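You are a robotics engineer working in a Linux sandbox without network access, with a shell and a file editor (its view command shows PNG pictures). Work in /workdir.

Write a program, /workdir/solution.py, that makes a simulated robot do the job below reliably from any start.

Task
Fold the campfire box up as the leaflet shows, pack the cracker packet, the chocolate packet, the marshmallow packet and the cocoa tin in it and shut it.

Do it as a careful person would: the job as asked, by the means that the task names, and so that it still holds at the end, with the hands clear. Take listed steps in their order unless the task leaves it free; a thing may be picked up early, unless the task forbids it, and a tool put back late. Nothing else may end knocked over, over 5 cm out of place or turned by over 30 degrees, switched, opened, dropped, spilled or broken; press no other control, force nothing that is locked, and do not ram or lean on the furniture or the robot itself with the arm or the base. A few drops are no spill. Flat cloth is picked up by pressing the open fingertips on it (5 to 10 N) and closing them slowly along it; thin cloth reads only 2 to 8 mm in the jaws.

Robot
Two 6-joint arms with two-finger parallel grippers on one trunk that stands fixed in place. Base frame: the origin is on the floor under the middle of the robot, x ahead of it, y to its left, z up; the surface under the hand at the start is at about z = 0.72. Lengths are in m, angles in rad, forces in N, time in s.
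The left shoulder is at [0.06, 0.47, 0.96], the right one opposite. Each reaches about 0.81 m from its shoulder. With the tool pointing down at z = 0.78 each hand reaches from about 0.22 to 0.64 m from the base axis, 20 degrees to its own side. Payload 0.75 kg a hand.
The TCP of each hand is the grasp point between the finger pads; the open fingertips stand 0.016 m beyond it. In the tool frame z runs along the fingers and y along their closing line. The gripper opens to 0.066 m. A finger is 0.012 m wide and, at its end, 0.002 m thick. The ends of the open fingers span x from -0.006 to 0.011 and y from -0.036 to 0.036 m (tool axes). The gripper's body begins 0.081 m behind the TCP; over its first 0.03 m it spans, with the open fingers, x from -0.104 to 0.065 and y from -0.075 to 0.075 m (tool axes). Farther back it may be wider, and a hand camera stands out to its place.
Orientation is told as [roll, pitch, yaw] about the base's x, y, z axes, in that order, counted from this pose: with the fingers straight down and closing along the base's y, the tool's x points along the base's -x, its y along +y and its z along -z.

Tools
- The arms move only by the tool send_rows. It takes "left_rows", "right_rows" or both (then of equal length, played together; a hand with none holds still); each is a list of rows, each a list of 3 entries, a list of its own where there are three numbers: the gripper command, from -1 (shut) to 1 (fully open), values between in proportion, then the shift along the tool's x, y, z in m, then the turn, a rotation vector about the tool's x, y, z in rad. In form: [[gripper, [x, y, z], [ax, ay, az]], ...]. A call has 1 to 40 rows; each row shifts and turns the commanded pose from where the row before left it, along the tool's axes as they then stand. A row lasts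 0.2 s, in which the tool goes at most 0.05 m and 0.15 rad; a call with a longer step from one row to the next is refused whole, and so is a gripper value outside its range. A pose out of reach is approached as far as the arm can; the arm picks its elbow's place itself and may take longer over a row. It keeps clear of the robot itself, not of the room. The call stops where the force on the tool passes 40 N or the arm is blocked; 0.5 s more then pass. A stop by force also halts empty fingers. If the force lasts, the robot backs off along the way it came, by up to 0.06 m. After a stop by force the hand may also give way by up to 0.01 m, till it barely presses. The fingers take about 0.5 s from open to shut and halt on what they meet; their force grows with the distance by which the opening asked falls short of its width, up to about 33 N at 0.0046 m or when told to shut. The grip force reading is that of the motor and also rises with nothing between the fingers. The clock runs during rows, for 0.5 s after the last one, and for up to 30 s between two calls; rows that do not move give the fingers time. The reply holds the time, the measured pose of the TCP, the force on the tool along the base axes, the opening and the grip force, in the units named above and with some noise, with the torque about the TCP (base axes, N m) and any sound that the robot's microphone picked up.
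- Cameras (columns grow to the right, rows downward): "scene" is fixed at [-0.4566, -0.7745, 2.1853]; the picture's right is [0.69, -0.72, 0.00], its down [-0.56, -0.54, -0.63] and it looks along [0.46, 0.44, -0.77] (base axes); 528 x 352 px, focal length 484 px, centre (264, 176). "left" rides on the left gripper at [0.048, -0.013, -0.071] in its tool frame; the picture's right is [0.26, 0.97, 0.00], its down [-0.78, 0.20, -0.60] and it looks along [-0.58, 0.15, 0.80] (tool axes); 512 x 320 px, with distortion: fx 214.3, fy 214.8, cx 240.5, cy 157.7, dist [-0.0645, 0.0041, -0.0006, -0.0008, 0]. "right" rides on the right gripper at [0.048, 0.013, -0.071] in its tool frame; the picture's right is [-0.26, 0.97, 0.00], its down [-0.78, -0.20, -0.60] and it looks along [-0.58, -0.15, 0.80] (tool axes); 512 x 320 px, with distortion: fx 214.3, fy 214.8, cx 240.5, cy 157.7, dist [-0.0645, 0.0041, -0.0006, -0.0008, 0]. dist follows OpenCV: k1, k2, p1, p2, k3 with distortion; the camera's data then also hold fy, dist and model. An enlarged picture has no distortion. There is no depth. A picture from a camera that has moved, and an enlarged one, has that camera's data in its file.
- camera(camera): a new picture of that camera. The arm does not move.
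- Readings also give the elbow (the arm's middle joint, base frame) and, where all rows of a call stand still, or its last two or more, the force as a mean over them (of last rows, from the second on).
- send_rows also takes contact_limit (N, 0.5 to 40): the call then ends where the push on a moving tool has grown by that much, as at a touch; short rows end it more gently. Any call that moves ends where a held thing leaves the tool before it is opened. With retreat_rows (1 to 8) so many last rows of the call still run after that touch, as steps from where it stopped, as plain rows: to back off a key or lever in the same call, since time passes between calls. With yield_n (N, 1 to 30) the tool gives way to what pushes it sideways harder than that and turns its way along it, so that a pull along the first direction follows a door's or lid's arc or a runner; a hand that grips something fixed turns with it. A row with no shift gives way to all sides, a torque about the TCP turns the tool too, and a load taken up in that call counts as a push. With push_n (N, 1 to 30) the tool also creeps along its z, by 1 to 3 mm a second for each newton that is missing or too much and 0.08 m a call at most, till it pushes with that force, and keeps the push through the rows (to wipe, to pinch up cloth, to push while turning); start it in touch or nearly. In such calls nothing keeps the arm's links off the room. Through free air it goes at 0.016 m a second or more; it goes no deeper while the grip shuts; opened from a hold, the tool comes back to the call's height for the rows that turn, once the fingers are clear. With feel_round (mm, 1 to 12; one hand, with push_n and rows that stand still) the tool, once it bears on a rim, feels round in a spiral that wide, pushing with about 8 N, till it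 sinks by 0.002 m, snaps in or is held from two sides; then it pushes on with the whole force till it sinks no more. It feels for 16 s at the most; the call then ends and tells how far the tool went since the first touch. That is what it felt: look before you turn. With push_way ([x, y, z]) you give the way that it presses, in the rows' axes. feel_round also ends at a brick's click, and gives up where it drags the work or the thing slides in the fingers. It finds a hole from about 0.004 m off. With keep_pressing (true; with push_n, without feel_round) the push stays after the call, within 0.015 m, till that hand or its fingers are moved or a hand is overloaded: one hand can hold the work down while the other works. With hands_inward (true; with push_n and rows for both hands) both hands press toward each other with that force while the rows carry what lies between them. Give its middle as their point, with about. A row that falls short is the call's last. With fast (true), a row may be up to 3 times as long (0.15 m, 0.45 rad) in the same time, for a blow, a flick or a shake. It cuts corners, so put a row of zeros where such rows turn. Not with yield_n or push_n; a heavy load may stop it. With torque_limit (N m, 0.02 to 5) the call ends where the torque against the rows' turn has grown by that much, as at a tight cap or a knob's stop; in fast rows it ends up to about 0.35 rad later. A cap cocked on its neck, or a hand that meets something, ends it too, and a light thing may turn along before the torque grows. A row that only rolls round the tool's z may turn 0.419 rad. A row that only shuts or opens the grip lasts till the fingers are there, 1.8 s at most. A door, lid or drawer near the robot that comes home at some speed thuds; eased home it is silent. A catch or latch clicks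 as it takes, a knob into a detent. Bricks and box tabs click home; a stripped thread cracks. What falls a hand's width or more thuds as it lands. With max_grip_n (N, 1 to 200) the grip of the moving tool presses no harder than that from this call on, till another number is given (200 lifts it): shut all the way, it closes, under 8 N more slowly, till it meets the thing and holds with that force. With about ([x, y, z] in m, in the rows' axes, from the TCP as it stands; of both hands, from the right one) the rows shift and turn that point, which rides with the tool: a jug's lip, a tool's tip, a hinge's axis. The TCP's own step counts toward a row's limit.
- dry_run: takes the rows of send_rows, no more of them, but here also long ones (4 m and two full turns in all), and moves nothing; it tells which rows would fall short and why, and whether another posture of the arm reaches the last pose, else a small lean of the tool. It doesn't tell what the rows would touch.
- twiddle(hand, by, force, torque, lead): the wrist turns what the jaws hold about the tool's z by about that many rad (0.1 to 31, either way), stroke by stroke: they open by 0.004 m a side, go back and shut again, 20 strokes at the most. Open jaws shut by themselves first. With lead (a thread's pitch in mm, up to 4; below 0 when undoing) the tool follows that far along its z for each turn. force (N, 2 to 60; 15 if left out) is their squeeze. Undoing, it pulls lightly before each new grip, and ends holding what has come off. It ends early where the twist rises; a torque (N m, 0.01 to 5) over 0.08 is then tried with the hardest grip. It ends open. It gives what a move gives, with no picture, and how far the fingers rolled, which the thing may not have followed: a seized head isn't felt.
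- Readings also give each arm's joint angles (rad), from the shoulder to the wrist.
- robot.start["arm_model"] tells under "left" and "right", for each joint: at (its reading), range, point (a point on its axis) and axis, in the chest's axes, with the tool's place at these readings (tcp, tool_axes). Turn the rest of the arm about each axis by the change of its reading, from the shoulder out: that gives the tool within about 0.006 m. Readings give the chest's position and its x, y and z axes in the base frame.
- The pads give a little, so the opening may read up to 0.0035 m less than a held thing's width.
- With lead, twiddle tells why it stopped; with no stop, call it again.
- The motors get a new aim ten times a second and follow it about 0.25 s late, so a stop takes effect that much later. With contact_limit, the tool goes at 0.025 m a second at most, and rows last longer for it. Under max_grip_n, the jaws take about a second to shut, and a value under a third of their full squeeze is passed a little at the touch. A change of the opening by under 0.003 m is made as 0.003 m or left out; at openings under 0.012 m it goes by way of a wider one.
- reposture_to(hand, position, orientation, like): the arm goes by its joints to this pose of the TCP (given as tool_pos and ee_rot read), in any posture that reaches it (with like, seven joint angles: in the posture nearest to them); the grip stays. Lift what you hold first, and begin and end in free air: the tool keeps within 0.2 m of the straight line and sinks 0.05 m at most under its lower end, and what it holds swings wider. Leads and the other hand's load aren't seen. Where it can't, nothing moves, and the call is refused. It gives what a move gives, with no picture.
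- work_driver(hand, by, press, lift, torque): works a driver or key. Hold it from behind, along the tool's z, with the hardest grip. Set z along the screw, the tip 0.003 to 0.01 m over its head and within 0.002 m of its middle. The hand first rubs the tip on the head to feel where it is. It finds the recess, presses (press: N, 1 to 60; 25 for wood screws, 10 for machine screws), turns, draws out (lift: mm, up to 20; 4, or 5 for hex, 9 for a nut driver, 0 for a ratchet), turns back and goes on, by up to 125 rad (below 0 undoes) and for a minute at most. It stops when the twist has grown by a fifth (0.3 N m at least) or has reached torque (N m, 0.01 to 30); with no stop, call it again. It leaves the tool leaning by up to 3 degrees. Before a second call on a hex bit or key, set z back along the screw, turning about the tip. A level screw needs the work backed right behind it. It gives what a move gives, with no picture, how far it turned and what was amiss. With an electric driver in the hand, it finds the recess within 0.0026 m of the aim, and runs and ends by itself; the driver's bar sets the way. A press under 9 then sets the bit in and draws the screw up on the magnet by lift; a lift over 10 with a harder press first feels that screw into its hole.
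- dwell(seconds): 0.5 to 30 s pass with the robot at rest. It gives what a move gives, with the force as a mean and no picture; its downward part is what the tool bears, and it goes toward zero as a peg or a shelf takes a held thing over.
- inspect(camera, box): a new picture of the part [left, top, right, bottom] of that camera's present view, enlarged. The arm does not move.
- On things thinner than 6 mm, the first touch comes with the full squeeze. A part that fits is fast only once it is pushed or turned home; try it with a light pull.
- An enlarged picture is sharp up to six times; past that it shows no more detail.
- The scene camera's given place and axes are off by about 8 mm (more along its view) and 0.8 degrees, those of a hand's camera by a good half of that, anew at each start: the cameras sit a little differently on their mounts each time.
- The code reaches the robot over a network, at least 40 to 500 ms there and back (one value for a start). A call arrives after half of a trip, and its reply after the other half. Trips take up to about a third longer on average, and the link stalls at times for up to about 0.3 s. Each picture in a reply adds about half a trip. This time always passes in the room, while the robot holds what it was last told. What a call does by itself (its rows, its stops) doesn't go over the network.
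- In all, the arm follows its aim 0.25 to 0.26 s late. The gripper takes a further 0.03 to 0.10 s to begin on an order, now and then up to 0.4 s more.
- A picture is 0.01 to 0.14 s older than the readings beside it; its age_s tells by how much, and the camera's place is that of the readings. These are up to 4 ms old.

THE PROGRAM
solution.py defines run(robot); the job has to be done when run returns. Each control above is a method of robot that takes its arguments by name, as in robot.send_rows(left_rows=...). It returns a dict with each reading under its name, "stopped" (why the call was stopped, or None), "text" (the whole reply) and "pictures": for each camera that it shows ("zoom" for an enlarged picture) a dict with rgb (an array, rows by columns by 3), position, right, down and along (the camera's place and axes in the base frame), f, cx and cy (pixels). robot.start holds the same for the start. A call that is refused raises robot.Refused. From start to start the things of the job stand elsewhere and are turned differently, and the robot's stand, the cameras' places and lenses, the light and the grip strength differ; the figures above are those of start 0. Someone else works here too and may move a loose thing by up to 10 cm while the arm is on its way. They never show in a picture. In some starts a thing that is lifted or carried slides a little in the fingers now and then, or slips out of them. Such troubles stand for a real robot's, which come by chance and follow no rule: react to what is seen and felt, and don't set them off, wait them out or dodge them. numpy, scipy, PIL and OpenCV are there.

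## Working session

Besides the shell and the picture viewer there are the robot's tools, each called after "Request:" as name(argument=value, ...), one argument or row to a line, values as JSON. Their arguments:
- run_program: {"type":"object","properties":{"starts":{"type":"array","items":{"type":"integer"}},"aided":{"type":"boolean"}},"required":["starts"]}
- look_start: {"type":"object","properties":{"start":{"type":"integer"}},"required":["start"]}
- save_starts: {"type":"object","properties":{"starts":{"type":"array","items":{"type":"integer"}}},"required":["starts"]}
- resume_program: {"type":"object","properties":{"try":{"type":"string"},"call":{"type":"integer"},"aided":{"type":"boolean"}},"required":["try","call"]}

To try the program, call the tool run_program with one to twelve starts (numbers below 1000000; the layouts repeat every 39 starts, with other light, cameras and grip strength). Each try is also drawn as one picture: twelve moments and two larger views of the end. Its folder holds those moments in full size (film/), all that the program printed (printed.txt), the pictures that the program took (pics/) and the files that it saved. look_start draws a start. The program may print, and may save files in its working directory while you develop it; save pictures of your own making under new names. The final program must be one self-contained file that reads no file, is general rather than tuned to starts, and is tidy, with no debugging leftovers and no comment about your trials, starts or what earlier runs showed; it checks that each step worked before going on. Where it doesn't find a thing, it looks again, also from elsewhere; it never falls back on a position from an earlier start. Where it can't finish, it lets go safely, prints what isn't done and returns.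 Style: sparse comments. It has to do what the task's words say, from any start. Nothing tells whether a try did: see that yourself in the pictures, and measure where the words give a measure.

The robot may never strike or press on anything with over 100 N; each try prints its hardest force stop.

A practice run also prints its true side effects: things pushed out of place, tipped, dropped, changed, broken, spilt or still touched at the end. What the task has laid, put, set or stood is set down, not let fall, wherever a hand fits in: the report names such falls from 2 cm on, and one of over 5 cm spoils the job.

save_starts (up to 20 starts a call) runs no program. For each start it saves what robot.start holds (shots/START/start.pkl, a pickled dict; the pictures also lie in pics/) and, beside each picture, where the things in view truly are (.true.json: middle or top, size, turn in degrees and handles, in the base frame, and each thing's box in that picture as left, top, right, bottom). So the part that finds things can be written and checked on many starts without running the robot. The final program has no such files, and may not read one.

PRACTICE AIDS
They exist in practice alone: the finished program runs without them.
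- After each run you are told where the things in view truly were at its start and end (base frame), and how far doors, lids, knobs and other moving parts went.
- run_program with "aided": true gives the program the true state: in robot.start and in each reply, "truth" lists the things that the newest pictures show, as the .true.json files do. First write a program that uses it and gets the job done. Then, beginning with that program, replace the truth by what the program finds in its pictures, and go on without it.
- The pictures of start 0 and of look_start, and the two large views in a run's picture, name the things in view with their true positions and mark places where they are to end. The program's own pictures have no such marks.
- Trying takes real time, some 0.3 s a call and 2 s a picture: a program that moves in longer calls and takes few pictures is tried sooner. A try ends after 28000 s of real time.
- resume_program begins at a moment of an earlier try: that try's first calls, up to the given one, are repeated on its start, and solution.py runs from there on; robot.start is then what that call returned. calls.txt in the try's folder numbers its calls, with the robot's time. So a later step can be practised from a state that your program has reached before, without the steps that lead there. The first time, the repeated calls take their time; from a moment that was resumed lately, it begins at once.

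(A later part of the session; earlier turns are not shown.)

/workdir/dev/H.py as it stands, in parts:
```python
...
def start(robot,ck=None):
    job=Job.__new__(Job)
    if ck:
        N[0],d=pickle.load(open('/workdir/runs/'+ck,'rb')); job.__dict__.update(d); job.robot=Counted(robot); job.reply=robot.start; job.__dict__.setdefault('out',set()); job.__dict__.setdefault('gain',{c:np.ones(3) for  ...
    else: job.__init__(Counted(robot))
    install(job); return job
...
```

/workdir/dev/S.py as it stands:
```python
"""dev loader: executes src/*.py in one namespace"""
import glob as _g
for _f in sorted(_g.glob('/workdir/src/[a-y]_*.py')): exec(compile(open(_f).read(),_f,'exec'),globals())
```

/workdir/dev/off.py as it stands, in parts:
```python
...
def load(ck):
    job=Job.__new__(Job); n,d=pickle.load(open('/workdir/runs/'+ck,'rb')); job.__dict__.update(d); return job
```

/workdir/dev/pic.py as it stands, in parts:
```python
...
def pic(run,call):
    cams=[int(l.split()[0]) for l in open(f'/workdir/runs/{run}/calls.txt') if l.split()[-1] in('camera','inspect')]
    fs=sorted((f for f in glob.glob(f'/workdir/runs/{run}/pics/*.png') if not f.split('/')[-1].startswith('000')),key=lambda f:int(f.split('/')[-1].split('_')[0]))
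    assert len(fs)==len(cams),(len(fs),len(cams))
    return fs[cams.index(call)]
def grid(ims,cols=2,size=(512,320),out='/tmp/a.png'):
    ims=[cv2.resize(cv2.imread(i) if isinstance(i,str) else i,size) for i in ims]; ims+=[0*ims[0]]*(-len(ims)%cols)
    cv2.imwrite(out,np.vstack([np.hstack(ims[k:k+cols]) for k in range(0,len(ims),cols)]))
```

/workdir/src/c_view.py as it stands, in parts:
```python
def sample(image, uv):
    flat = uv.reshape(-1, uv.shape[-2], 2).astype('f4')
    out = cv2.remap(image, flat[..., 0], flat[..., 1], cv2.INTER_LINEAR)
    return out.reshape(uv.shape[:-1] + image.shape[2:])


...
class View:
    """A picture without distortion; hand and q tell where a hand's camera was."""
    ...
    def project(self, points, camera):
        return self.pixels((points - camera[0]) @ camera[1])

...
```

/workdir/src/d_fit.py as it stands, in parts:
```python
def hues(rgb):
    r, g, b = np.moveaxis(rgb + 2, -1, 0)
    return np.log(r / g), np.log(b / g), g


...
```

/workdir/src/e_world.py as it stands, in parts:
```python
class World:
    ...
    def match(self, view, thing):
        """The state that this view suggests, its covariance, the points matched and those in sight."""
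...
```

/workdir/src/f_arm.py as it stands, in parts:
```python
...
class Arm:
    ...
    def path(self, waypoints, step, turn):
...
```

```bash
cd /workdir; ls runs/096_start422/ov | head -30; ls runs/096_start422/pics | head -30; cat src/c_view.py src/d_fit.py; cat dev/pic.py
```

```text
007_box.png
008_box.png
011_box.png
013_box.png
015_box.png
017_box.png
019_box.png
021.pkl
021_cocoa.png
021_marshmallow.png
024.pkl
024_box.png
026.pkl
026_box.png
028.pkl
028_box.png
030.pkl
030_box.png
032.pkl
032_box.png
036_box.png
039_box.png
040_box.png
043_box.png
045_box.png
047_box.png
049_box.png
051_box.png
053.pkl
053_marshmallow.png
000_left.json
000_left.png
000_right.json
000_right.png
000_scene.json
000_scene.png
009_zoom.json
009_zoom.png
010_zoom.json
010_zoom.png
011_zoom.json
011_zoom.png
014_left.json
014_left.png
017_left.json
017_left.png
020_left.json
020_left.png
023_left.json
023_left.png
025_left.json
025_left.png
028_left.json
028_left.png
032_right.json
032_right.png
035_right.json
035_right.png
038_right.json
038_right.png
def sample(image, uv):
    flat = uv.reshape(-1, uv.shape[-2], 2).astype('f4')
    out = cv2.remap(image, flat[..., 0], flat[..., 1], cv2.INTER_LINEAR)
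    return out.reshape(uv.shape[:-1] + image.shape[2:])


def corners(box):
    return np.stack(np.meshgrid(*np.transpose(box)), -1).reshape(-1, 3)


class View:
    """A picture without distortion; hand and q tell where a hand's camera was."""

    def __init__(self, picture, gain, hand=None, q=None):
        self.hand, self.q = hand, q
        self.eye = np.array(picture['position'], float)
        self.axes = frame(picture['along'], picture['right'])
        self.f, self.centre = picture['f'], np.array([picture['cx'], picture['cy']], float)
        rgb = np.asarray(picture['rgb'], 'f4')
        if picture.get('dist') is not None:
            matrix = lambda fy: np.array([[self.f, 0, self.centre[0]], [0, fy, self.centre[1]], [0, 0, 1]])
            given = matrix(picture.get('fy', self.f))
            self.centre = self.centre + (30, 20)
            maps = cv2.initUndistortRectifyMap(given, np.array(picture['dist'], float), None, matrix(self.f),
                                               (rgb.shape[1] + 60, rgb.shape[0] + 40), cv2.CV_32FC1)
            rgb = cv2.remap(rgb, *maps, cv2.INTER_CUBIC)
        self.rgb = (cv2.GaussianBlur(rgb, (0, 0), 0.7) * gain).clip(0, 255 * gain.min()).astype('f4')

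    def mask(self, bodies, camera):
        """Blacks out convex bodies, each given by its corners."""
        mask = np.zeros(self.rgb.shape[:2], 'u1')
        for body in bodies:
            cv2.fillConvexPoly(mask, cv2.convexHull(np.int32(self.project(body, camera).clip(-2000, 2000))), 1)
        self.rgb[mask > 0] = 0

    def pixels(self, local):
        return local[..., :2] / np.maximum(local[..., 2:], 1e-3) * self.f + self.centre

    def project(self, points, camera):
        return self.pixels((points - camera[0]) @ camera[1])

    def rays(self, uv, camera):
        return np.concatenate([(uv - self.centre) / self.f, np.ones(uv.shape[:-1] + (1,))], -1) @ camera[1].T

    def inside(self, uv, border=3):
        return ((uv > border) & (uv < np.array(self.rgb.shape[1::-1]) - border)).all(-1)


def covered(solids, eye, rays, within=np.inf):
    return np.any([np.zeros(len(rays))] + [solid.hit((eye - p) @ R, rays @ R, within) for solid, p, R in solids], 0)


def silhouette(view, camera, solids, screens):
    """Which edge points of the solids stand against the background, and their outward normals in the picture."""
    rim = np.concatenate([solid.rim((camera[0] - p) @ R) for solid, p, R in solids])
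    points = edge_points(solids)
    tangents = np.vstack([solid.tangents @ R.T for solid, _, R in solids])
    outward = np.vstack([(solid.face1 + solid.face2) @ R.T for solid, _, R in solids])
    uv = view.project(points, camera)
    along = view.project(points + tangents * 1e-3, camera) - uv
    index = np.flatnonzero(rim & view.inside(uv) & (np.linalg.norm(along, axis=1) > 0.05)
                           & ((points - camera[0]) @ camera[1][:, 2] > 0.03))
    uv, normal = uv[index], unit(along[index])[:, ::-1] * [1, -1]
    normal *= np.sign(((view.project(points[index] + outward[index] * 1e-4, camera) - uv) * normal).sum(1))[:, None]
    others = solids + [screen for screen in screens if screen[0].height > CARD]
    free = ~np.any([covered(others, camera[0], view.rays(uv + normal * d, camera)) for d in (1, 5)], 0)
    free &= ~covered(screens, camera[0], points[index] + UP * 0.002 - camera[0], 0.98)
    return index[free], normal[free]


def edge_points(solids):
    return np.vstack([solid.points @ R.T + p for solid, p, R in solids])


def finger_outline(opening):
    """Points on the fingertips' silhouettes in tool axes, the edges' directions and points within the fingers."""
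    rows = []
    for s in (-1, 1):
        half = opening * 500 - 0.4
        for a, b, count in (((8.9, 0, 0), (-1.1, 0, 0), 5), ((-1.1, 0, 0), (-10.9, 3.4, -20), 8),
                            ((8.9, 2.1, 0), (13.3, 10, -20), 8)):
            a, b, within = (np.add(v, (0, half, 0)) * (1, s, 1) / 1000 for v in (a, b, (1, 2, -8)))
            rows += [(a + (b - a) * t, unit(b - a), within) for t in np.linspace(0.2, 0.8 if count == 5 else 1, count)]
    return np.array(rows).transpose(1, 0, 2)


def find_mount(view, tip, axes, opening):
    """The camera's true place in tool axes, from where the open fingertips show, and the misfit in pixels."""
    points, tangents, within = finger_outline(opening)
    given, turn = (view.eye - tip) @ axes, axes.T @ view.axes
    bright = view.rgb.max(2)
    pixels = lambda p, m: view.project(p, (given + m[:3], turn @ rv([0, 0, m[3]])))
    m, prior = np.zeros(4), np.array([0.005, 0.005, 0.005, 0.006])
    for reach in (4, 3, 2, 2):
        uv = pixels(points, m)
        normal = unit(pixels(points + tangents * 1e-3, m) - uv)[:, ::-1] * [1, -1]
        normal *= np.sign(((uv - pixels(within, m)) * normal).sum(1))[:, None]
        if reach == 4:
            shifts = np.mgrid[-30:31, -30:31].reshape(2, -1).T[:, None]
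            level = np.log(bright + 25)
            for part in np.split(np.arange(len(uv)), 2):
                at, n = uv[part] + shifts, 3 * normal[part]
                uv[part] += shifts[(sample(level, at + n) - sample(level, at - n)).clip(-1, 0.5).mean(1).argmax()]
        steps = np.arange(-reach, reach + 0.1, 0.25)
        profile = sample(bright, uv[:, None] + steps[:, None] * normal[:, None])
        rise = profile[:, 4:] - profile[:, :-4]
        seen, clear = uv + normal * steps[rise.argmax(1) + 2][:, None], rise.max(1) > 6
        misfit = lambda m: ((pixels(points, m) - seen) * normal).sum(1)[clear]
        m = least_squares(lambda m: np.r_[misfit(m) / 0.4, m / prior], m, loss='soft_l1', x_scale=prior).x
    return given + m[:3], turn @ rv([0, 0, m[3]]), np.sqrt((np.sum(misfit(m) ** 2) + (~clear).sum()) / len(clear))
def hues(rgb):
    r, g, b = np.moveaxis(rgb + 2, -1, 0)
    return np.log(r / g), np.log(b / g), g


def looks_like(thing, rgb):
    red, blue, level = hues(rgb)
    return (level > 14) & {
        'table': lambda: (blue - red > 0.18) & (blue > -0.05),
        'box': lambda: (level > 32) & (np.abs(red - 0.24) < 0.16) & (np.abs(blue + 0.38) < 0.24),
        'leaflet': lambda: (level > 110) & (np.abs(red) < 0.14) & (np.abs(blue + 0.05) < 0.19) & (blue - red < 0.14),
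        'marshmallow packet': lambda: (level > 90) & (np.abs(red) < 0.12) & (np.abs(blue) < 0.16) & (blue - red < 0.18),
        'cracker packet': lambda: (blue < -0.68) & (np.abs(red - 0.27) < 0.2),
        'chocolate packet': lambda: (red > 0.55) & (blue > -0.4),
        'cocoa tin': lambda: (red < -0.1) & (blue < -0.12)}[thing]()


def ahead(profiles, steps):
    return np.roll(profiles, -steps, 1)


def card_edges(rgb):
    """Along each profile: how clearly card gives way to the blue table or the red floor, and whether it is one of these."""
    r, g, b = np.moveaxis(rgb + 2, -1, 0)
    hue, tan = np.stack(hues(rgb)[:2], -1), looks_like('box', rgb) & (r > 45)
    own = np.median(hue[tan], 0) if tan.sum() > 50 else np.array([0.24, -0.38])
    card = (r > 24) & (np.abs(hue - own) < np.add((0.1, 0.16), 1.5 / r[..., None])).all(-1)
    table, floor = b > 1.08 * r + 2, (hue - own > (0.19, -0.03)).all(-1) & (r > 45)
    blue, red = b - r * np.exp(own[1] - own[0]), r - g * np.exp(own[0])
    rise = sum((ahead(more, 2) - ahead(more, -2)) / (ahead(level, 5) + 30) * ahead(ground, 5)
               for more, level, ground in ((blue, b, table), (red, g, floor)))
    return rise * ahead(card, -6), (card | table | floor) & (np.maximum(r, b) > 50)


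def item_edges(rgb):
    """Along each profile: how clearly something else gives way to table or card, and whether it can be told."""
    ground, shown = looks_like('table', rgb) | looks_like('box', rgb), rgb.max(-1) > 1
    rise = np.linalg.norm(ahead(rgb, 2) - ahead(rgb, -2), axis=-1) / (rgb.max(-1) + 30)
    (red, blue, level), clear = hues(rgb), ahead(shown, 6) & ahead(shown, -7)
    shade = (blue > red + 0.04) & (level < 150) | (level < 36) & (red > 0.05) & (red < 0.55) & (blue < -0.1)
    return rise * ahead(ground | shade, 5) * ~ahead(ground, -6) * clear, clear


def fit(view, scene, mean, cov, edges, screens, noise=0.0005):
    """Moves the state, within its covariance, till the silhouette of scene(state) lies on the picture's edges.

    Returns the state, its covariance, the number of points matched and the number in sight."""
    value, axes = np.linalg.eigh(cov)
    root = (axes * np.sqrt(value.clip(0)))[:, value > 1e-10]
    rng = np.random.default_rng(0)
    w, spread = np.zeros(root.shape[1]), np.eye(root.shape[1])
    for stage in range(4):
        camera, solids = scene(mean + root @ w)
        index, normal = silhouette(view, camera, solids, screens)
        if len(index) < 8:
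            return mean, cov, 0, 1
        points = edge_points(solids)[index]
        uv = view.project(points, camera)
        J = []
        for column in root.T:
            c, s = scene(mean + root @ w + column * 1e-3)
            J.append(((view.project(edge_points(s)[index], c) - uv) * normal).sum(1) * 1e3)
        J = np.array(J).T
        sigma = np.hypot(0.5, noise * view.f / ((points - camera[0]) @ camera[1][:, 2]))
        reach = np.clip(3 * np.sqrt(((J @ spread) * J).sum(1)) + 3 * sigma + 2, 4, 60)
        steps = np.arange(-int(reach.max()) - 4, int(reach.max()) + 4.1, 0.5)
        rise, known = edges(sample(view.rgb, uv[:, None] + steps[:, None] * normal[:, None]))
        before, after = ahead(rise, -1), ahead(rise, 1)
        strength = rise * (rise > before) * (rise >= after) * (np.abs(steps) < reach[:, None])
        at = steps + 0.25 * ((after - before) / (2 * rise - before - after + 1e-9)).clip(-1, 1)
        best = np.argsort(-strength, 1)[:, :3]
        peaks = np.where(np.take_along_axis(strength, best, 1) > 0.08, np.take_along_axis(at, best, 1), 1e3)
        peaks += (J @ w)[:, None]
        weight = min(1, 25 / len(index))
        if stage < 2:
            for _ in range(7):
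                draws = w + rng.standard_normal((500, len(w))) @ np.linalg.cholesky(spread + 1e-9 * np.eye(len(w))).T
                width = np.sqrt(((J @ spread) * J).sum(1) / 2 + 4 * sigma ** 2)
                off = np.abs((draws @ J.T)[..., None] - peaks).min(2) / width
                cost = 6 * weight * (off ** 2 / (1 + off ** 2)).sum(1) + 0.15 * (draws ** 2).sum(1)
                elite = draws[np.argsort(cost)[:50]]
                w, spread = elite.mean(0), 0.25 * spread + 0.75 * np.cov(elite.T)
        for scale in (6, 4, 3, 2, 2):
            target = peaks[np.arange(len(peaks)), np.abs(peaks - (J @ w)[:, None]).argmin(1)]
            off = (target - J @ w) / sigma
            trust = weight / sigma ** 2 / (1 + (off / scale) ** 2) ** 2
            posterior = np.linalg.inv(np.eye(len(w)) + J.T * trust @ J)
            w = posterior @ J.T @ (trust * target)
        spread = 0.15 * np.eye(len(w)) + posterior if stage == 0 else posterior
    matched = int((np.abs(off) < 2.5).sum())
    sight = (known[:, np.abs(steps) <= 4].mean(1) > 0.6) | (np.abs(off) < 2.5)
    view.trace = uv, normal, index, off, sigma, sight  # dev
    return mean + root @ w, root @ posterior @ root.T, matched, max(1, sight.sum())
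import glob,cv2,numpy as np
def pic(run,call):
    cams=[int(l.split()[0]) for l in open(f'/workdir/runs/{run}/calls.txt') if l.split()[-1] in('camera','inspect')]
    fs=sorted((f for f in glob.glob(f'/workdir/runs/{run}/pics/*.png') if not f.split('/')[-1].startswith('000')),key=lambda f:int(f.split('/')[-1].split('_')[0]))
    assert len(fs)==len(cams),(len(fs),len(cams))
    return fs[cams.index(call)]
def grid(ims,cols=2,size=(512,320),out='/tmp/a.png'):
    ims=[cv2.resize(cv2.imread(i) if isinstance(i,str) else i,size) for i in ims]; ims+=[0*ims[0]]*(-len(ims)%cols)
    cv2.imwrite(out,np.vstack([np.hstack(ims[k:k+cols]) for k in range(0,len(ims),cols)]))
```

```bash
cd /workdir; python -c "
import sys; sys.path.insert(0,'dev')
from pic import *
r='096_start422'
grid([pic(r,24),f'runs/{r}/ov/024_box.png',pic(r,26),f'runs/{r}/ov/026_box.png',pic(r,11),f'runs/{r}/ov/011_box.png'])"
```

```text
(no output)
```

View /tmp/a.png

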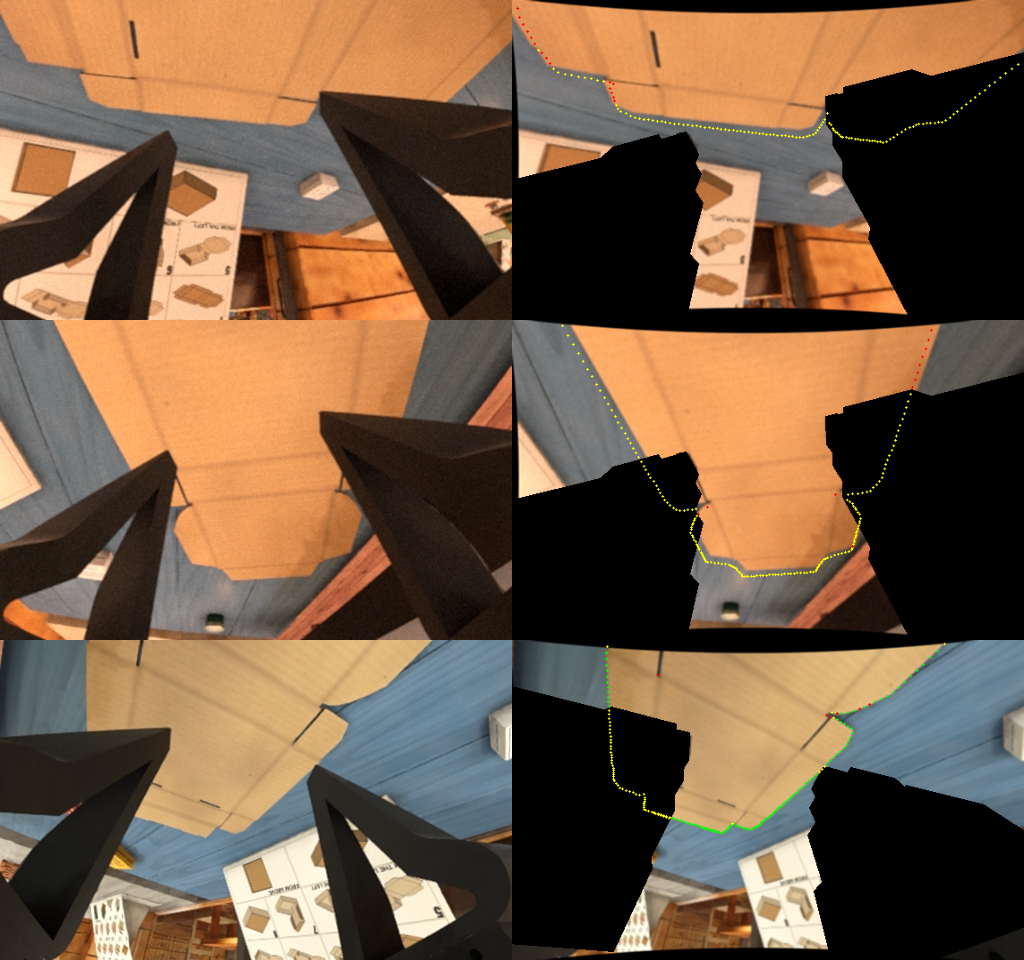

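```bash
cd /workdir; ls shots | tr '\n' ' '; echo; python - <<'E'
import glob,re,numpy as np
G=[]
for f in glob.glob('runs/09*/out.txt')+glob.glob('runs/08[1-3]*/out.txt'):
    last={}
    for l in open(f):
        m=re.match(r'NOTE gain (\w+) \d+ \[(.*)\]',l)
        if m: last[m[1]]=np.log(np.array(m[2].split(),float))
    G+=[(k,*v[[0,2]],f.split('/')[1]) for k,v in last.items()]
for c in ('None','left','right'):
    A=np.array([g[1:3] for g in G if g[0]==c]); print(c,len(A),'mean',A.mean(0).round(2),'sd',A.std(0).round(3),'min',A.min(0).round(2),'max',A.max(0).round(2))
import sys; sys.path.insert(0,'dev')
from pic import *
im=cv2.imread(pic('096_start422',26))[...,::-1].astype(float)
for n,b in (('card',im[20:100,150:350]),('table',im[20:80,20:60])):
    r,g,bl=np.median(b.reshape(-1,3),0)+2; print(n,r,g,bl,np.log(r/g).round(2),np.log(bl/g).round(2))
E
dev/fw 096_start403 561 1361 150 | grep -E "VIEW|NOTE" | cut -c1-150 | awk 'NR>6' | head -50
```

```text
0 1 10 11 12 13 14 15 16 17 18 19 2 20 21 22 23 24 25 26 27 28 29 3 30 31 32 33 34 35 36 37 38 4 5 6 7 8 9 
None 63 mean [-0.    0.03] sd [0.035 0.041] min [-0.08 -0.12] max [0.11 0.1 ]
left 63 mean [0.   0.01] sd [0.033 0.042] min [-0.05 -0.09] max [0.08 0.08]
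right 62 mean [0.   0.02] sd [0.039 0.047] min [-0.07 -0.07] max [0.1  0.11]
card 250.0 167.0 100.0 0.4 -0.51
table 120.0 123.0 125.0 -0.02 0.02
  VIEW 667 left ok n90 0.96 flap=54 lw=43 | lf=54 llw=47 b[1 4 0]
  VIEW 697 left ok n118 0.96 flap=54 lw=91 | lf=54 llw=93 b[2 1 0]
  VIEW 699 left ok n57 0.98 flap=54 lw=91 rw=3 | lf=54 llw=93 b[2 3 0]
  VIEW 726 left ok n93 0.99 flap=54 lw=91 rw=25 | lf=54 llw=93 rlw=23 b[2 4 1]
  VIEW 757 left ok n85 0.94 flap=54 lw=91 rw=-2 | lf=54 llw=92 rlw=35 b[3 1 0]
  VIEW 782 left BAD n69 0.78 flap=54 lw=91 rw=9 | lf=54 llw=92 rlw=50 b[0 1 0]
  VIEW 782 left BAD n68 0.78 flap=54 lw=91 rw=9 | lf=54 llw=92 rlw=50 b[0 1 0]
  VIEW 782 left BAD n68 0.78 flap=54 lw=91 rw=9 | lf=54 llw=92 rlw=50 b[0 1 0]
  VIEW 783 scene BAD n68 0.85 flap=54 lw=91 rw=9 | lf=54 llw=92 rlw=50 b[0 1 0]
  VIEW 783 scene BAD n67 0.84 flap=54 lw=91 rw=9 | lf=54 llw=92 rlw=50 b[0 1 0]
  VIEW 783 scene ok n68 0.83 flap=53 lw=91 | lf=54 llw=92 rlw=50 b[4 1 -0]
  VIEW 806 left BAD n78 0.80 flap=53 lw=91 | lf=54 llw=92 rlw=50 b[1 -0 1]
  VIEW 806 left BAD n79 0.81 flap=53 lw=91 | lf=54 llw=92 rlw=50 b[1 -0 1]
  VIEW 806 left ok n79 0.81 flap=53 lw=91 | lf=54 llw=92 rlw=50 b[3 5 1]
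NOTE refutes 69 80
  VIEW 829 left BAD n77 0.81 flap=53 lw=91 | lf=54 llw=92 rlw=50 b[-1 4 1]
  VIEW 829 left BAD n76 0.81 flap=53 lw=91 | lf=54 llw=92 rlw=50 b[-1 4 1]
  VIEW 829 left ok n77 0.81 flap=53 lw=91 | lf=54 llw=92 rlw=50 b[2 3 1]
NOTE refutes 65 80
  VIEW 852 left BAD n81 0.72 flap=53 lw=91 | lf=54 llw=92 rlw=50 b[2 2 1]
  VIEW 852 left BAD n71 0.78 flap=53 lw=91 | lf=54 llw=92 rlw=50 b[2 2 1]
  VIEW 852 left BAD n71 0.79 flap=53 lw=91 | lf=54 llw=92 rlw=50 b[2 2 1]
  VIEW 853 scene BAD n67 0.82 flap=53 lw=91 | lf=54 llw=92 rlw=50 b[2 2 1]
  VIEW 853 scene BAD n68 0.83 flap=53 lw=91 | lf=54 llw=92 rlw=50 b[2 2 1]
  VIEW 853 scene ok n68 0.83 flap=53 lw=91 | lf=54 llw=92 rlw=50 b[4 1 -0]
  VIEW 876 left BAD n81 0.72 flap=53 lw=91 | lf=54 llw=92 rlw=51 b[1 -0 -0]
  VIEW 876 left BAD n77 0.80 flap=53 lw=91 | lf=54 llw=92 rlw=51 b[1 -0 -0]
  VIEW 876 left ok n77 0.80 flap=53 lw=91 rw=11 | lf=54 llw=92 rlw=51 b[3 3 0]
NOTE refutes 62 79
  VIEW 906 left BAD n65 0.73 flap=53 lw=91 rw=22 | lf=54 llw=92 rlw=70 b[1 2 0]
  VIEW 906 left BAD n67 0.74 flap=53 lw=91 rw=22 | lf=54 llw=92 rlw=70 b[1 2 0]
  VIEW 906 left BAD n66 0.73 flap=53 lw=91 rw=22 | lf=54 llw=92 rlw=70 b[1 2 0]
  VIEW 907 scene BAD n54 0.68 flap=53 lw=91 rw=22 | lf=54 llw=92 rlw=70 b[1 2 0]
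  VIEW 907 scene BAD n54 0.68 flap=53 lw=91 rw=22 | lf=54 llw=92 rlw=70 b[1 2 0]
  VIEW 907 scene BAD n54 0.68 flap=53 lw=91 rw=22 | lf=54 llw=92 rlw=70 b[1 2 0]
  VIEW 909 scene ok n297 0.91 flap=52 lw=91 rw=22 | lf=54 llw=92 b[3 1 -1]
  VIEW 910 scene ok n292 0.90 flap=52 lw=91 rw=22 | lf=54 llw=92 b[3 2 -1]
  VIEW 912 left BAD n69 0.74 flap=52 lw=91 rw=22 | lf=54 llw=92 rlw=70 b[3 2 -1]
  VIEW 912 left BAD n70 0.74 flap=52 lw=91 rw=22 | lf=54 llw=92 rlw=70 b[3 2 -1]
  VIEW 912 left BAD n70 0.74 flap=52 lw=91 rw=22 | lf=54 llw=92 rlw=70 b[3 2 -1]
  VIEW 913 scene BAD n60 0.70 flap=52 lw=91 rw=22 | lf=54 llw=92 rlw=70 b[3 2 -1]
  VIEW 913 scene BAD n59 0.68 flap=52 lw=91 rw=22 | lf=54 llw=92 rlw=70 b[3 2 -1]
  VIEW 913 scene BAD n58 0.68 flap=52 lw=91 rw=22 | lf=54 llw=92 rlw=70 b[3 2 -1]
  VIEW 915 scene ok n299 0.91 flap=52 lw=91 rw=22 | lf=54 llw=92 b[3 1 -1]
  VIEW 916 scene ok n295 0.90 flap=51 lw=91 rw=22 | lf=54 llw=92 b[3 2 -1]
  VIEW 918 left BAD n64 0.74 flap=51 lw=91 rw=22 | lf=54 llw=92 rlw=70 b[3 2 -1]
  VIEW 918 left BAD n65 0.74 flap=51 lw=91 rw=22 | lf=54 llw=92 rlw=70 b[3 2 -1]
  VIEW 918 left BAD n65 0.74 flap=51 lw=91 rw=22 | lf=54 llw=92 rlw=70 b[3 2 -1]
  VIEW 919 scene BAD n61 0.70 flap=51 lw=91 rw=22 | lf=54 llw=92 rlw=70 b[3 2 -1]
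  VIEW 919 scene BAD n62 0.70 flap=51 lw=91 rw=22 | lf=54 llw=92 rlw=70 b[3 2 -1]
```

Request:
save_starts(
  starts=[422,1001,1002,1003,1004,1005,1006,1007,1008,1009,1010,1011,1012,1013,1014,1015,1016,1017,1018,1019],
)

```text
shots/422: start.pkl, pics/000_scene.true.json, pics/000_right.true.json, pics/000_left.true.json
shots/1001: start.pkl, pics/000_scene.true.json, pics/000_right.true.json, pics/000_left.true.json
shots/1002: start.pkl, pics/000_scene.true.json, pics/000_right.true.json, pics/000_left.true.json
shots/1003: start.pkl, pics/000_scene.true.json, pics/000_right.true.json, pics/000_left.true.json
shots/1004: start.pkl, pics/000_scene.true.json, pics/000_right.true.json, pics/000_left.true.json
shots/1005: start.pkl, pics/000_scene.true.json, pics/000_right.true.json, pics/000_left.true.json
shots/1006: start.pkl, pics/000_scene.true.json, pics/000_right.true.json, pics/000_left.true.json
shots/1007: start.pkl, pics/000_scene.true.json, pics/000_right.true.json, pics/000_left.true.json
shots/1008: start.pkl, pics/000_scene.true.json, pics/000_right.true.json, pics/000_left.true.json
shots/1009: start.pkl, pics/000_scene.true.json, pics/000_right.true.json, pics/000_left.true.json
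shots/1010: start.pkl, pics/000_scene.true.json, pics/000_right.true.json, pics/000_left.true.json
shots/1011: start.pkl, pics/000_scene.true.json, pics/000_right.true.json, pics/000_left.true.json
shots/1012: start.pkl, pics/000_scene.true.json, pics/000_right.true.json, pics/000_left.true.json
shots/1013: start.pkl, pics/000_scene.true.json, pics/000_right.true.json, pics/000_left.true.json
shots/1014: start.pkl, pics/000_scene.true.json, pics/000_right.true.json, pics/000_left.true.json
shots/1015: start.pkl, pics/000_scene.true.json, pics/000_right.true.json, pics/000_left.true.json
shots/1016: start.pkl, pics/000_scene.true.json, pics/000_right.true.json, pics/000_left.true.json
shots/1017: start.pkl, pics/000_scene.true.json, pics/000_right.true.json, pics/000_left.true.json
shots/1018: start.pkl, pics/000_scene.true.json, pics/000_right.true.json, pics/000_left.true.json
shots/1019: start.pkl, pics/000_scene.true.json, pics/000_right.true.json, pics/000_left.true.json
```

Request:
save_starts(
  starts=[1020,1021,1022,1023,1024,1025,1026,1027,1028,1029,1030,1031,1032,1033,1034,1035,1036,1037,1038,1039],
)

```text
shots/1020: start.pkl, pics/000_scene.true.json, pics/000_right.true.json, pics/000_left.true.json
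shots/1021: start.pkl, pics/000_scene.true.json, pics/000_right.true.json, pics/000_left.true.json
shots/1022: start.pkl, pics/000_scene.true.json, pics/000_right.true.json, pics/000_left.true.json
shots/1023: start.pkl, pics/000_scene.true.json, pics/000_right.true.json, pics/000_left.true.json
shots/1024: start.pkl, pics/000_scene.true.json, pics/000_right.true.json, pics/000_left.true.json
shots/1025: start.pkl, pics/000_scene.true.json, pics/000_right.true.json, pics/000_left.true.json
shots/1026: start.pkl, pics/000_scene.true.json, pics/000_right.true.json, pics/000_left.true.json
shots/1027: start.pkl, pics/000_scene.true.json, pics/000_right.true.json, pics/000_left.true.json
shots/1028: start.pkl, pics/000_scene.true.json, pics/000_right.true.json, pics/000_left.true.json
shots/1029: start.pkl, pics/000_scene.true.json, pics/000_right.true.json, pics/000_left.true.json
shots/1030: start.pkl, pics/000_scene.true.json, pics/000_right.true.json, pics/000_left.true.json
shots/1031: start.pkl, pics/000_scene.true.json, pics/000_right.true.json, pics/000_left.true.json
shots/1032: start.pkl, pics/000_scene.true.json, pics/000_right.true.json, pics/000_left.true.json
shots/1033: start.pkl, pics/000_scene.true.json, pics/000_right.true.json, pics/000_left.true.json
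shots/1034: start.pkl, pics/000_scene.true.json, pics/000_right.true.json, pics/000_left.true.json
shots/1035: start.pkl, pics/000_scene.true.json, pics/000_right.true.json, pics/000_left.true.json
shots/1036: start.pkl, pics/000_scene.true.json, pics/000_right.true.json, pics/000_left.true.json
shots/1037: start.pkl, pics/000_scene.true.json, pics/000_right.true.json, pics/000_left.true.json
shots/1038: start.pkl, pics/000_scene.true.json, pics/000_right.true.json, pics/000_left.true.json
shots/1039: start.pkl, pics/000_scene.true.json, pics/000_right.true.json, pics/000_left.true.json
```

Request:
save_starts(
  starts=[1040,1041,1042,1043,1044,1045,1046,1047,1048,1049,1050,1051,1052,1053,1054,1055,1056,1057,1058,1059],
)

```text
shots/1040: start.pkl, pics/000_scene.true.json, pics/000_right.true.json, pics/000_left.true.json
shots/1041: start.pkl, pics/000_scene.true.json, pics/000_right.true.json, pics/000_left.true.json
shots/1042: start.pkl, pics/000_scene.true.json, pics/000_right.true.json, pics/000_left.true.json
shots/1043: start.pkl, pics/000_scene.true.json, pics/000_right.true.json, pics/000_left.true.json
shots/1044: start.pkl, pics/000_scene.true.json, pics/000_right.true.json, pics/000_left.true.json
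shots/1045: start.pkl, pics/000_scene.true.json, pics/000_right.true.json, pics/000_left.true.json
shots/1046: start.pkl, pics/000_scene.true.json, pics/000_right.true.json, pics/000_left.true.json
shots/1047: start.pkl, pics/000_scene.true.json, pics/000_right.true.json, pics/000_left.true.json
shots/1048: start.pkl, pics/000_scene.true.json, pics/000_right.true.json, pics/000_left.true.json
shots/1049: start.pkl, pics/000_scene.true.json, pics/000_right.true.json, pics/000_left.true.json
shots/1050: start.pkl, pics/000_scene.true.json, pics/000_right.true.json, pics/000_left.true.json
shots/1051: start.pkl, pics/000_scene.true.json, pics/000_right.true.json, pics/000_left.true.json
shots/1052: start.pkl, pics/000_scene.true.json, pics/000_right.true.json, pics/000_left.true.json
shots/1053: start.pkl, pics/000_scene.true.json, pics/000_right.true.json, pics/000_left.true.json
shots/1054: start.pkl, pics/000_scene.true.json, pics/000_right.true.json, pics/000_left.true.json
shots/1055: start.pkl, pics/000_scene.true.json, pics/000_right.true.json, pics/000_left.true.json
shots/1056: start.pkl, pics/000_scene.true.json, pics/000_right.true.json, pics/000_left.true.json
shots/1057: start.pkl, pics/000_scene.true.json, pics/000_right.true.json, pics/000_left.true.json
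shots/1058: start.pkl, pics/000_scene.true.json, pics/000_right.true.json, pics/000_left.true.json
shots/1059: start.pkl, pics/000_scene.true.json, pics/000_right.true.json, pics/000_left.true.json
```

Request:
save_starts(
  starts=[1060,1061,1062,1063,1064,1065,1066,1067,1068,1069,1070,1071,1072,1073,1074,1075,1076,1077,1078,1079],
)

```text
shots/1060: start.pkl, pics/000_scene.true.json, pics/000_right.true.json, pics/000_left.true.json
shots/1061: start.pkl, pics/000_scene.true.json, pics/000_right.true.json, pics/000_left.true.json
shots/1062: start.pkl, pics/000_scene.true.json, pics/000_right.true.json, pics/000_left.true.json
shots/1063: start.pkl, pics/000_scene.true.json, pics/000_right.true.json, pics/000_left.true.json
shots/1064: start.pkl, pics/000_scene.true.json, pics/000_right.true.json, pics/000_left.true.json
shots/1065: start.pkl, pics/000_scene.true.json, pics/000_right.true.json, pics/000_left.true.json
shots/1066: start.pkl, pics/000_scene.true.json, pics/000_right.true.json, pics/000_left.true.json
shots/1067: start.pkl, pics/000_scene.true.json, pics/000_right.true.json, pics/000_left.true.json
shots/1068: start.pkl, pics/000_scene.true.json, pics/000_right.true.json, pics/000_left.true.json
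shots/1069: start.pkl, pics/000_scene.true.json, pics/000_right.true.json, pics/000_left.true.json
shots/1070: start.pkl, pics/000_scene.true.json, pics/000_right.true.json, pics/000_left.true.json
shots/1071: start.pkl, pics/000_scene.true.json, pics/000_right.true.json, pics/000_left.true.json
shots/1072: start.pkl, pics/000_scene.true.json, pics/000_right.true.json, pics/000_left.true.json
shots/1073: start.pkl, pics/000_scene.true.json, pics/000_right.true.json, pics/000_left.true.json
shots/1074: start.pkl, pics/000_scene.true.json, pics/000_right.true.json, pics/000_left.true.json
shots/1075: start.pkl, pics/000_scene.true.json, pics/000_right.true.json, pics/000_left.true.json
shots/1076: start.pkl, pics/000_scene.true.json, pics/000_right.true.json, pics/000_left.true.json
shots/1077: start.pkl, pics/000_scene.true.json, pics/000_right.true.json, pics/000_left.true.json
shots/1078: start.pkl, pics/000_scene.true.json, pics/000_right.true.json, pics/000_left.true.json
shots/1079: start.pkl, pics/000_scene.true.json, pics/000_right.true.json, pics/000_left.true.json
```

```bash
cd /workdir
cat > dev/cast.py <<'E'
import sys,glob,pickle; sys.path.insert(0,'/workdir/dev')
from S import *
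rows=[]
for d in sorted(glob.glob('/workdir/shots/*/start.pkl')):
    st=pickle.load(open(d,'rb')); n=d.split('/')[-2]
    for c,p in st['pictures'].items():
        v=View(p,np.ones(3)); pts=np.mgrid[0.28:0.56:0.01,-0.3:0.3:0.01,TABLE:TABLE+.1].reshape(3,-1).T
        rgb=sample(v.rgb,v.project(pts,(v.eye,v.axes))); red,blue,lev=hues(rgb)
        card=(red-blue>0.25)&(lev>60); tab=(red-blue<0.1)&(lev>45)
        m=lambda a,k:np.median(a[k]) if k.sum()>40 else np.nan
        rows.append((n,c,card.sum(),m(red,card),m(blue,card),m(lev,card),m(rgb[:,0],card),m(red,tab),m(blue,tab),m(lev,tab)))
for c in ('scene','left','right'):
    R=[r for r in rows if r[1]==c]; A=np.array([r[2:] for r in R],float)
    print(c,len(R),'nan',np.isnan(A[:,1]).sum())
    for k,nm in enumerate('n red blue lev R tred tblue tlev'.split()):
        a=A[:,k]; o=np.argsort(np.nan_to_num(a,nan=np.nanmedian(a)))
        print('  %-5s med %.2f sd %.3f'%(nm,np.nanmedian(a),np.nanstd(a)),'lo',[(R[i][0],round(a[i],2)) for i in o[:3]],'hi',[(R[i][0],round(a[i],2)) for i in o[-3:]])
E
python dev/cast.py | sed "s/np.float64//g; s/[()']//g"
```

```text
scene 119 nan 0
  n     med 1037.00 sd 150.487 lo [1015, 560.0, 1, 619.0, 1059, 677.0] hi [1038, 1277.0, 38, 1277.0, 1074, 1361.0]
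  red   med 0.21 sd 0.038 lo [30, 0.09, 21, 0.13, 1051, 0.13] hi [1033, 0.29, 2, 0.3, 1054, 0.35]
  blue  med -0.33 sd 0.043 lo [6, -0.45, 1054, -0.44, 1074, -0.42] hi [21, -0.24, 25, -0.24, 30, -0.19]
  lev   med 145.38 sd 16.412 lo [1071, 117.99, 36, 118.18, 15, 121.88] hi [1068, 188.5, 1052, 188.63, 1005, 190.76]
  R     med 178.52 sd 19.437 lo [1071, 144.57, 1032, 144.78, 36, 145.54] hi [1052, 225.1, 1055, 229.27, 1005, 229.3]
  tred  med -0.21 sd 0.042 lo [1051, -0.32, 30, -0.31, 1020, -0.28] hi [1054, -0.1, 1032, -0.09, 11, -0.08]
  tblue med 0.16 sd 0.039 lo [1032, 0.03, 1074, 0.08, 1054, 0.08] hi [10, 0.24, 1003, 0.24, 30, 0.29]
  tlev  med 108.90 sd 13.999 lo [1032, 72.79, 11, 75.81, 1033, 90.55] hi [1043, 145.85, 1068, 148.18, 27, 151.58]
left 119 nan 0
  n     med 804.00 sd 166.712 lo [1054, 203.0, 12, 401.0, 3, 452.0] hi [1072, 1086.0, 15, 1100.0, 1042, 1106.0]
  red   med 0.21 sd 0.034 lo [1005, 0.1, 1079, 0.11, 1030, 0.13] hi [38, 0.27, 16, 0.27, 1071, 0.28]
  blue  med -0.33 sd 0.040 lo [6, -0.43, 1026, -0.41, 1074, -0.41] hi [1005, -0.25, 1032, -0.24, 1, -0.24]
  lev   med 147.60 sd 19.954 lo [19, 114.66, 1050, 114.69, 1006, 115.59] hi [30, 198.76, 11, 208.15, 1005, 231.34]
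  R     med 181.27 sd 23.064 lo [1050, 135.78, 1048, 139.5, 1006, 142.05] hi [9, 236.56, 11, 241.5, 1005, 253.52]
  tred  med -0.22 sd 0.047 lo [1030, -0.32, 34, -0.3, 1048, -0.3] hi [1068, -0.14, 1010, -0.06, 30, 0.03]
  tblue med 0.17 sd 0.041 lo [1010, 0.01, 30, 0.03, 1068, 0.08] hi [1, 0.24, 25, 0.25, 1003, 0.26]
  tlev  med 111.27 sd 15.601 lo [1010, 61.76, 30, 82.51, 1006, 84.27] hi [1043, 145.51, 1018, 146.54, 1005, 171.93]
right 119 nan 0
  n     med 741.00 sd 193.642 lo [29, 193.0, 5, 274.0, 1053, 374.0] hi [27, 1040.0, 1052, 1059.0, 1013, 1152.0]
  red   med 0.21 sd 0.041 lo [12, 0.1, 1007, 0.13, 1032, 0.14] hi [9, 0.29, 1016, 0.33, 422, 0.41]
  blue  med -0.33 sd 0.045 lo [422, -0.5, 6, -0.43, 9, -0.42] hi [10, -0.24, 1032, -0.23, 1, -0.21]
  lev   med 146.36 sd 17.718 lo [23, 107.13, 4, 114.65, 1050, 117.93] hi [9, 187.72, 1037, 188.18, 1005, 193.0]
  R     med 180.15 sd 21.702 lo [23, 137.7, 1050, 141.94, 4, 146.97] hi [1037, 225.1, 1005, 227.22, 9, 252.59]
  tred  med -0.23 sd 0.058 lo [12, -0.34, 1007, -0.33, 25, -0.29] hi [422, -0.01, 1070, 0.01, 1031, 0.05]
  tblue med 0.18 sd 0.047 lo [1031, -0.02, 422, 0.02, 1070, 0.05] hi [1008, 0.25, 10, 0.25, 1, 0.26]
  tlev  med 111.99 sd 15.385 lo [1070, 54.7, 1031, 55.68, 1076, 72.82] hi [1027, 141.39, 9, 142.9, 29, 147.5]
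```

```bash
cd /workdir; python -c "
import sys; sys.path.insert(0,'dev')
from pic import *
grid([f'shots/{n}/pics/000_{c}.png' for n,c in ((1005,'left'),(1005,'scene'),(1054,'scene'),(1032,'scene'),(1031,'right'),(1010,'left'))],3,(400,256))"; cat src/k_pack.py
```

```text
# Each item's x and y in the box (mm), clear of where the wings come down, and the x at which it has most room to go in.
SLOTS = {'cracker packet': (-24.5, 35, -24.5), 'cocoa tin': (54, 36, 59),
         'chocolate packet': (30.5, -26, 30.5), 'marshmallow packet': (-46.5, -31, -52)}
SQUEEZE = 5


def placed(hold, place, height=0.0):
    return raised(carried(hold, np.zeros(3), place), height)


def holds(item, opening, square):
    """Costs and tool poses on an item at the origin; square ones fit into the box with it."""
    free, x = not square, np.array([1.0, 0, 0])
    offsets = (0, 0.25 * item.length, -0.25 * item.length)[:3 if free and item.length > 0.08 else 1]
    for yaw, lean, roll, skew, along in product(
            range(0, 360, 30 if item.round else 90), range(-40, 41, 10) if free else (0, 7, -7, 14, -14, 21, -21),
            (0, 7, -7, 14, -14, 20, -20) if free and not item.round else (0,), (0, 15, -15) if free and not item.round else (0,), offsets):
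        endwise = yaw % 180 > 0 and not item.round
        if endwise and (square or skew or item.length > 0.06):
            continue
        R = rz(rad(yaw + skew)) @ rv(x * rad(roll)) @ tilted(x, lean, -x)
        depth = min(0.011 + abs(cs(roll)[1]) * 0.02, item.height - 0.004 - abs(cs(roll)[1]) * opening / 2000 - abs(cs(lean)[1]) * 0.006)
        if depth > abs(cs(roll)[1]) * item.width / 2 + 0.003 and abs(roll) / 20 + abs(skew) / 30 < 1.25:
            tip = np.array([along, 0, TABLE + item.height - depth]) + R[:, 2] * [1, 1, 0] * 0.004
            cost = 0.001 * abs(lean) + 0.005 * abs(roll) + 0.003 * abs(skew) + 2 * abs(along) + 0.12 * endwise
            yield cost, rad(yaw), (tip, R, jaws(opening))


class Packer(Folder):
    def __init__(self, robot):
        super().__init__(robot)
        self.stock = {}

    def plan_move(self, name, goals, lift, square):
        """The arm, the hold and the goal that suit each other best."""
        item, start, options = ITEMS[name], self.world[name], []
        floor = self.world.level[name]
        opening = min(66, 1000 * item.width + (8 if self.in_box(name) else 20))
        avoid = self.obstacles(name)
        for cost, yaw, hold in holds(item, opening, square):
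            pick = placed(hold, start, floor)
            for arm in self.arms.values():
                if np.linalg.norm(pick[0] - HAND * pick[1][:, 2] - arm.kin.S) > 0.6:
                    continue
                for rank, goal in enumerate(goals):
                    turn = wrap(2 * (goal[2] - start[2] - yaw)) / 2
                    for turn in (turn, turn - np.pi * np.sign(turn)):
                        end = np.r_[goal[:2], start[2] + turn]
                        options.append((cost + 0.005 * abs(turn) + 0.003 * rank, arm, carry(hold, start, end, lift), (arm, hold, end)))

        def hindrance(choice):
            path = list(carry(choice[1], start, choice[2], lift))
            return crowding(path[2 * self.in_box(name):3 if square else 6], avoid)

        return roomiest(options, hindrance, 0.5)

    def in_box(self, name):
        return self.world.angle('front') > 45 and np.abs(self.off_slot(name, (0, 0))[:2]).max() < 0.085

    def off_slot(self, name, slot):
        box, place = self.world['box'], self.world[name]
        turn = wrap(2 * (place[2] - box[2])) / 2 * (not ITEMS[name].round)
        return np.r_[(np.r_[place[:2], TABLE] - self.world.point(*slot[:2])) @ rz(box[2])[:, :2], turn]

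    def refit(self, view, name, drift):
        spread = np.multiply((1, 1, 12 * (not ITEMS[name].round)), drift)
        return self.world.choose(view, name, [lambda: self.world.blur(name, spread)], 0.6)

    def pick(self, name, goals, lift, square):
        world, width = self.world, 1000 * ITEMS[name].width
        for _ in range(5):
            arm, hold, _ = self.plan_move(name, goals, lift, square)
            over = lambda by: raised(placed(hold, world[name], world.level[name]), by)
            self.alone(arm)
            self.travel(arm, *over(0.065), clear=lift + 0.005)
            view = self.look(arm)
            if not (self.in_box(name) and self.refit(view, name, 0.004) or world.find(view, name) or self.refit(view, name, 0.006)):
                self.locate(name)
                continue
            chosen, hold, goal = self.plan_move(name, goals, lift, square)
            here, there = arm.pose(), over(0.065)
            if chosen is not arm or np.linalg.norm(there[0] - here[0]) > 0.02:
                continue
            if np.linalg.norm(rotvec(here[1].T @ there[1])) > 0.3:
                self.travel(arm, *there, clear=lift + 0.005)
            self.go({arm: [over(0.055), over(0.03)]}, 0.012, max_grip_n=200)
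            if not self.refit(self.look(arm), name, 0.003):
                continue
            with suppress(Stopped):
                self.trace({arm: [over(by) for by in (0.025, 0.017, 0.009, 0)]})
                self.grip(arm, 0, SQUEEZE)
                if width - 5 < arm.opening < min(width + 9, 64):
                    return arm, (*hold[:2], -1), goal
            self.release(arm)
        raise Failed(f'cannot take the {name}')

    def release(self, arm):
        with suppress(Slipped):
            self.grip(arm, arm.opening + 5.5)
        p, R = arm.pose()
        self.trace({arm: [(p + UP * by, R, None) for by in (0.01, 0.025, 0.06)]})

    def move(self, name, goals, slot=None):
        """Carries an item to one of the goals, or to its slot in the box, and sets it down."""
        world = self.world
        lift = 0.068 if world.angle(SIDES[0]) > 45 else 0.04
        arm, hold, goal = self.pick(name, goals, lift, bool(slot))
        start, box, floor = world[name], world['box'], world.level[name]
        try:
            self.go({arm: [placed(hold, start, lift)]}, 0.012)
            self.go({arm: [placed(hold, place, lift) for place in np.linspace(start, goal, 7)]}, 0.03)
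            if not slot:
                way, floor = [(goal, 0.01)], 0
            elif self.box_below(arm, ITEMS[name].solid.points * 1.1 @ rz(goal[2]).T + np.r_[goal[:2], TABLE + lift]):
                floor = CARD
                entry, goal = (np.r_[world.point(x, slot[1])[:2], goal[2] + world['box'][2] - box[2]] for x in slot[::-2])
                way = [(entry, height) for height in (0.063, 0.052, 0.038, 0.02, 0.006)] + [(goal, 0.003)]
            else:
                self.go({arm: [placed(hold, place, lift) for place in np.linspace(goal, start, 7)]}, 0.03)
                way, goal = [(start, 0.02), (start, 0.008)], start
            self.trace({arm: [placed(hold, place, floor + height) for place, height in way + [(goal, 0)]]}, 0.005, False)
            world.guess(name, goal, [0.002, 0.002, 0.03 * (not ITEMS[name].round)])
            world.level[name] = floor
        except Failed as trouble:
            while not isinstance(trouble, Slipped) and arm.force[2] < 9 and arm.pose(arm.aim)[0][2] > hold[0][2] + 0.002:
                self.go({arm: [(arm.pose(arm.aim)[0] - UP * 0.005,)]})
            world.guess(name, np.r_[arm.pose()[0][:2], goal[2]], 0.02)
        self.release(arm)
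        self.stock.pop(name, None)
        if self.in_box(name):
            self.box_below(arm)
        view = self.look(arm)
        if name not in self.take_stock(view) and not world.find(view, name):
            self.locate(name)

    def take_stock(self, view):
        """Notes how far off their slots the items lie that show in the box, and gives their names."""
        seen = [name for name in SLOTS if self.in_box(name) and self.refit(view, name, 0.003)]
        self.stock.update({name: self.off_slot(name, SLOTS[name]) for name in seen})
        return seen

    def box_below(self, arm, *held):
        world, view, overview = self.world, self.look(arm), self.whole_box()
        view.mask(held, world.camera(view))
        return not world.refutes(overview) and (world.follow(view, 0.003) or world.follow(overview, 0.003))

    def clear_away(self, name, keep_off):
        """Moves an item to a free part of the table that the arms reach well, unless it lies in such a part."""
        world, item = self.world, ITEMS[name]
        others = cKDTree(self.obstacles(name)[:, :2])
        outline = lambda place: item.solid.points[::3, :2] @ rz(place[2])[:2, :2].T + place[:2]
        room = lambda place: min((tree.query(outline(place))[0] - margin).min() for tree, margin in keep_off)
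        start, options = world[name], []
        if room(start) >= 0:
            return
        for x, y, yaw in product(np.arange(0.3, 0.57, 0.02), np.arange(0.4, 0.54, 0.015) * np.sign(start[1]), (0, 0.7, -0.7)):
            place = np.array([x, y, yaw])
            points = outline(place)
            if ((points > world.table[0] + 0.025) & (points < world.table[1] - 0.025)).all():
                spare = min(room(place), others.query(points)[0].min() - 0.04, 0)
                options.append((np.hypot(x - 0.42, abs(y) - 0.45) + 0.02 * abs(yaw) - 20 * spare, place))
        options.sort(key=lambda option: option[0])
        self.move(name, [next(place for _, place in options if place[2] == yaw) for yaw in (0, 0.7, -0.7)])

    def packed(self, name, slack=1):
        off = self.stock.get(name, self.off_slot(name, SLOTS[name]))
        return (np.abs(off) < np.multiply((0.004, 0.007, 0.07), slack)).all()

    def pack(self, name, station):
        world, slot, slack = self.world, SLOTS[name], 1.6 if name in self.stock else 1
        for attempt in range(7):
            if self.packed(name, slack + 0.15 * attempt):
                return
            if attempt and not self.in_box(name):
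                self.sighted(None)
                self.shift(station, 2)
            goal = np.r_[world.point(*slot[:2])[:2], world['box'][2]]
            try:
                self.plan_move(name, [goal], 0.068, True)
            except Failed:
                self.locate(name)
                self.clear_away(name, [(cKDTree([world[name][:2]]), 0.07)])
            self.move(name, [goal], slot)
        raise Failed(f'cannot pack the {name}')


def carry(hold, start, goal, lift):
    for t, height in ((0, 0), (0, lift), (0.33, lift), (0.67, lift), (1, lift), (1, 0)):
        yield placed(hold, start + t * (goal - start), height)
```

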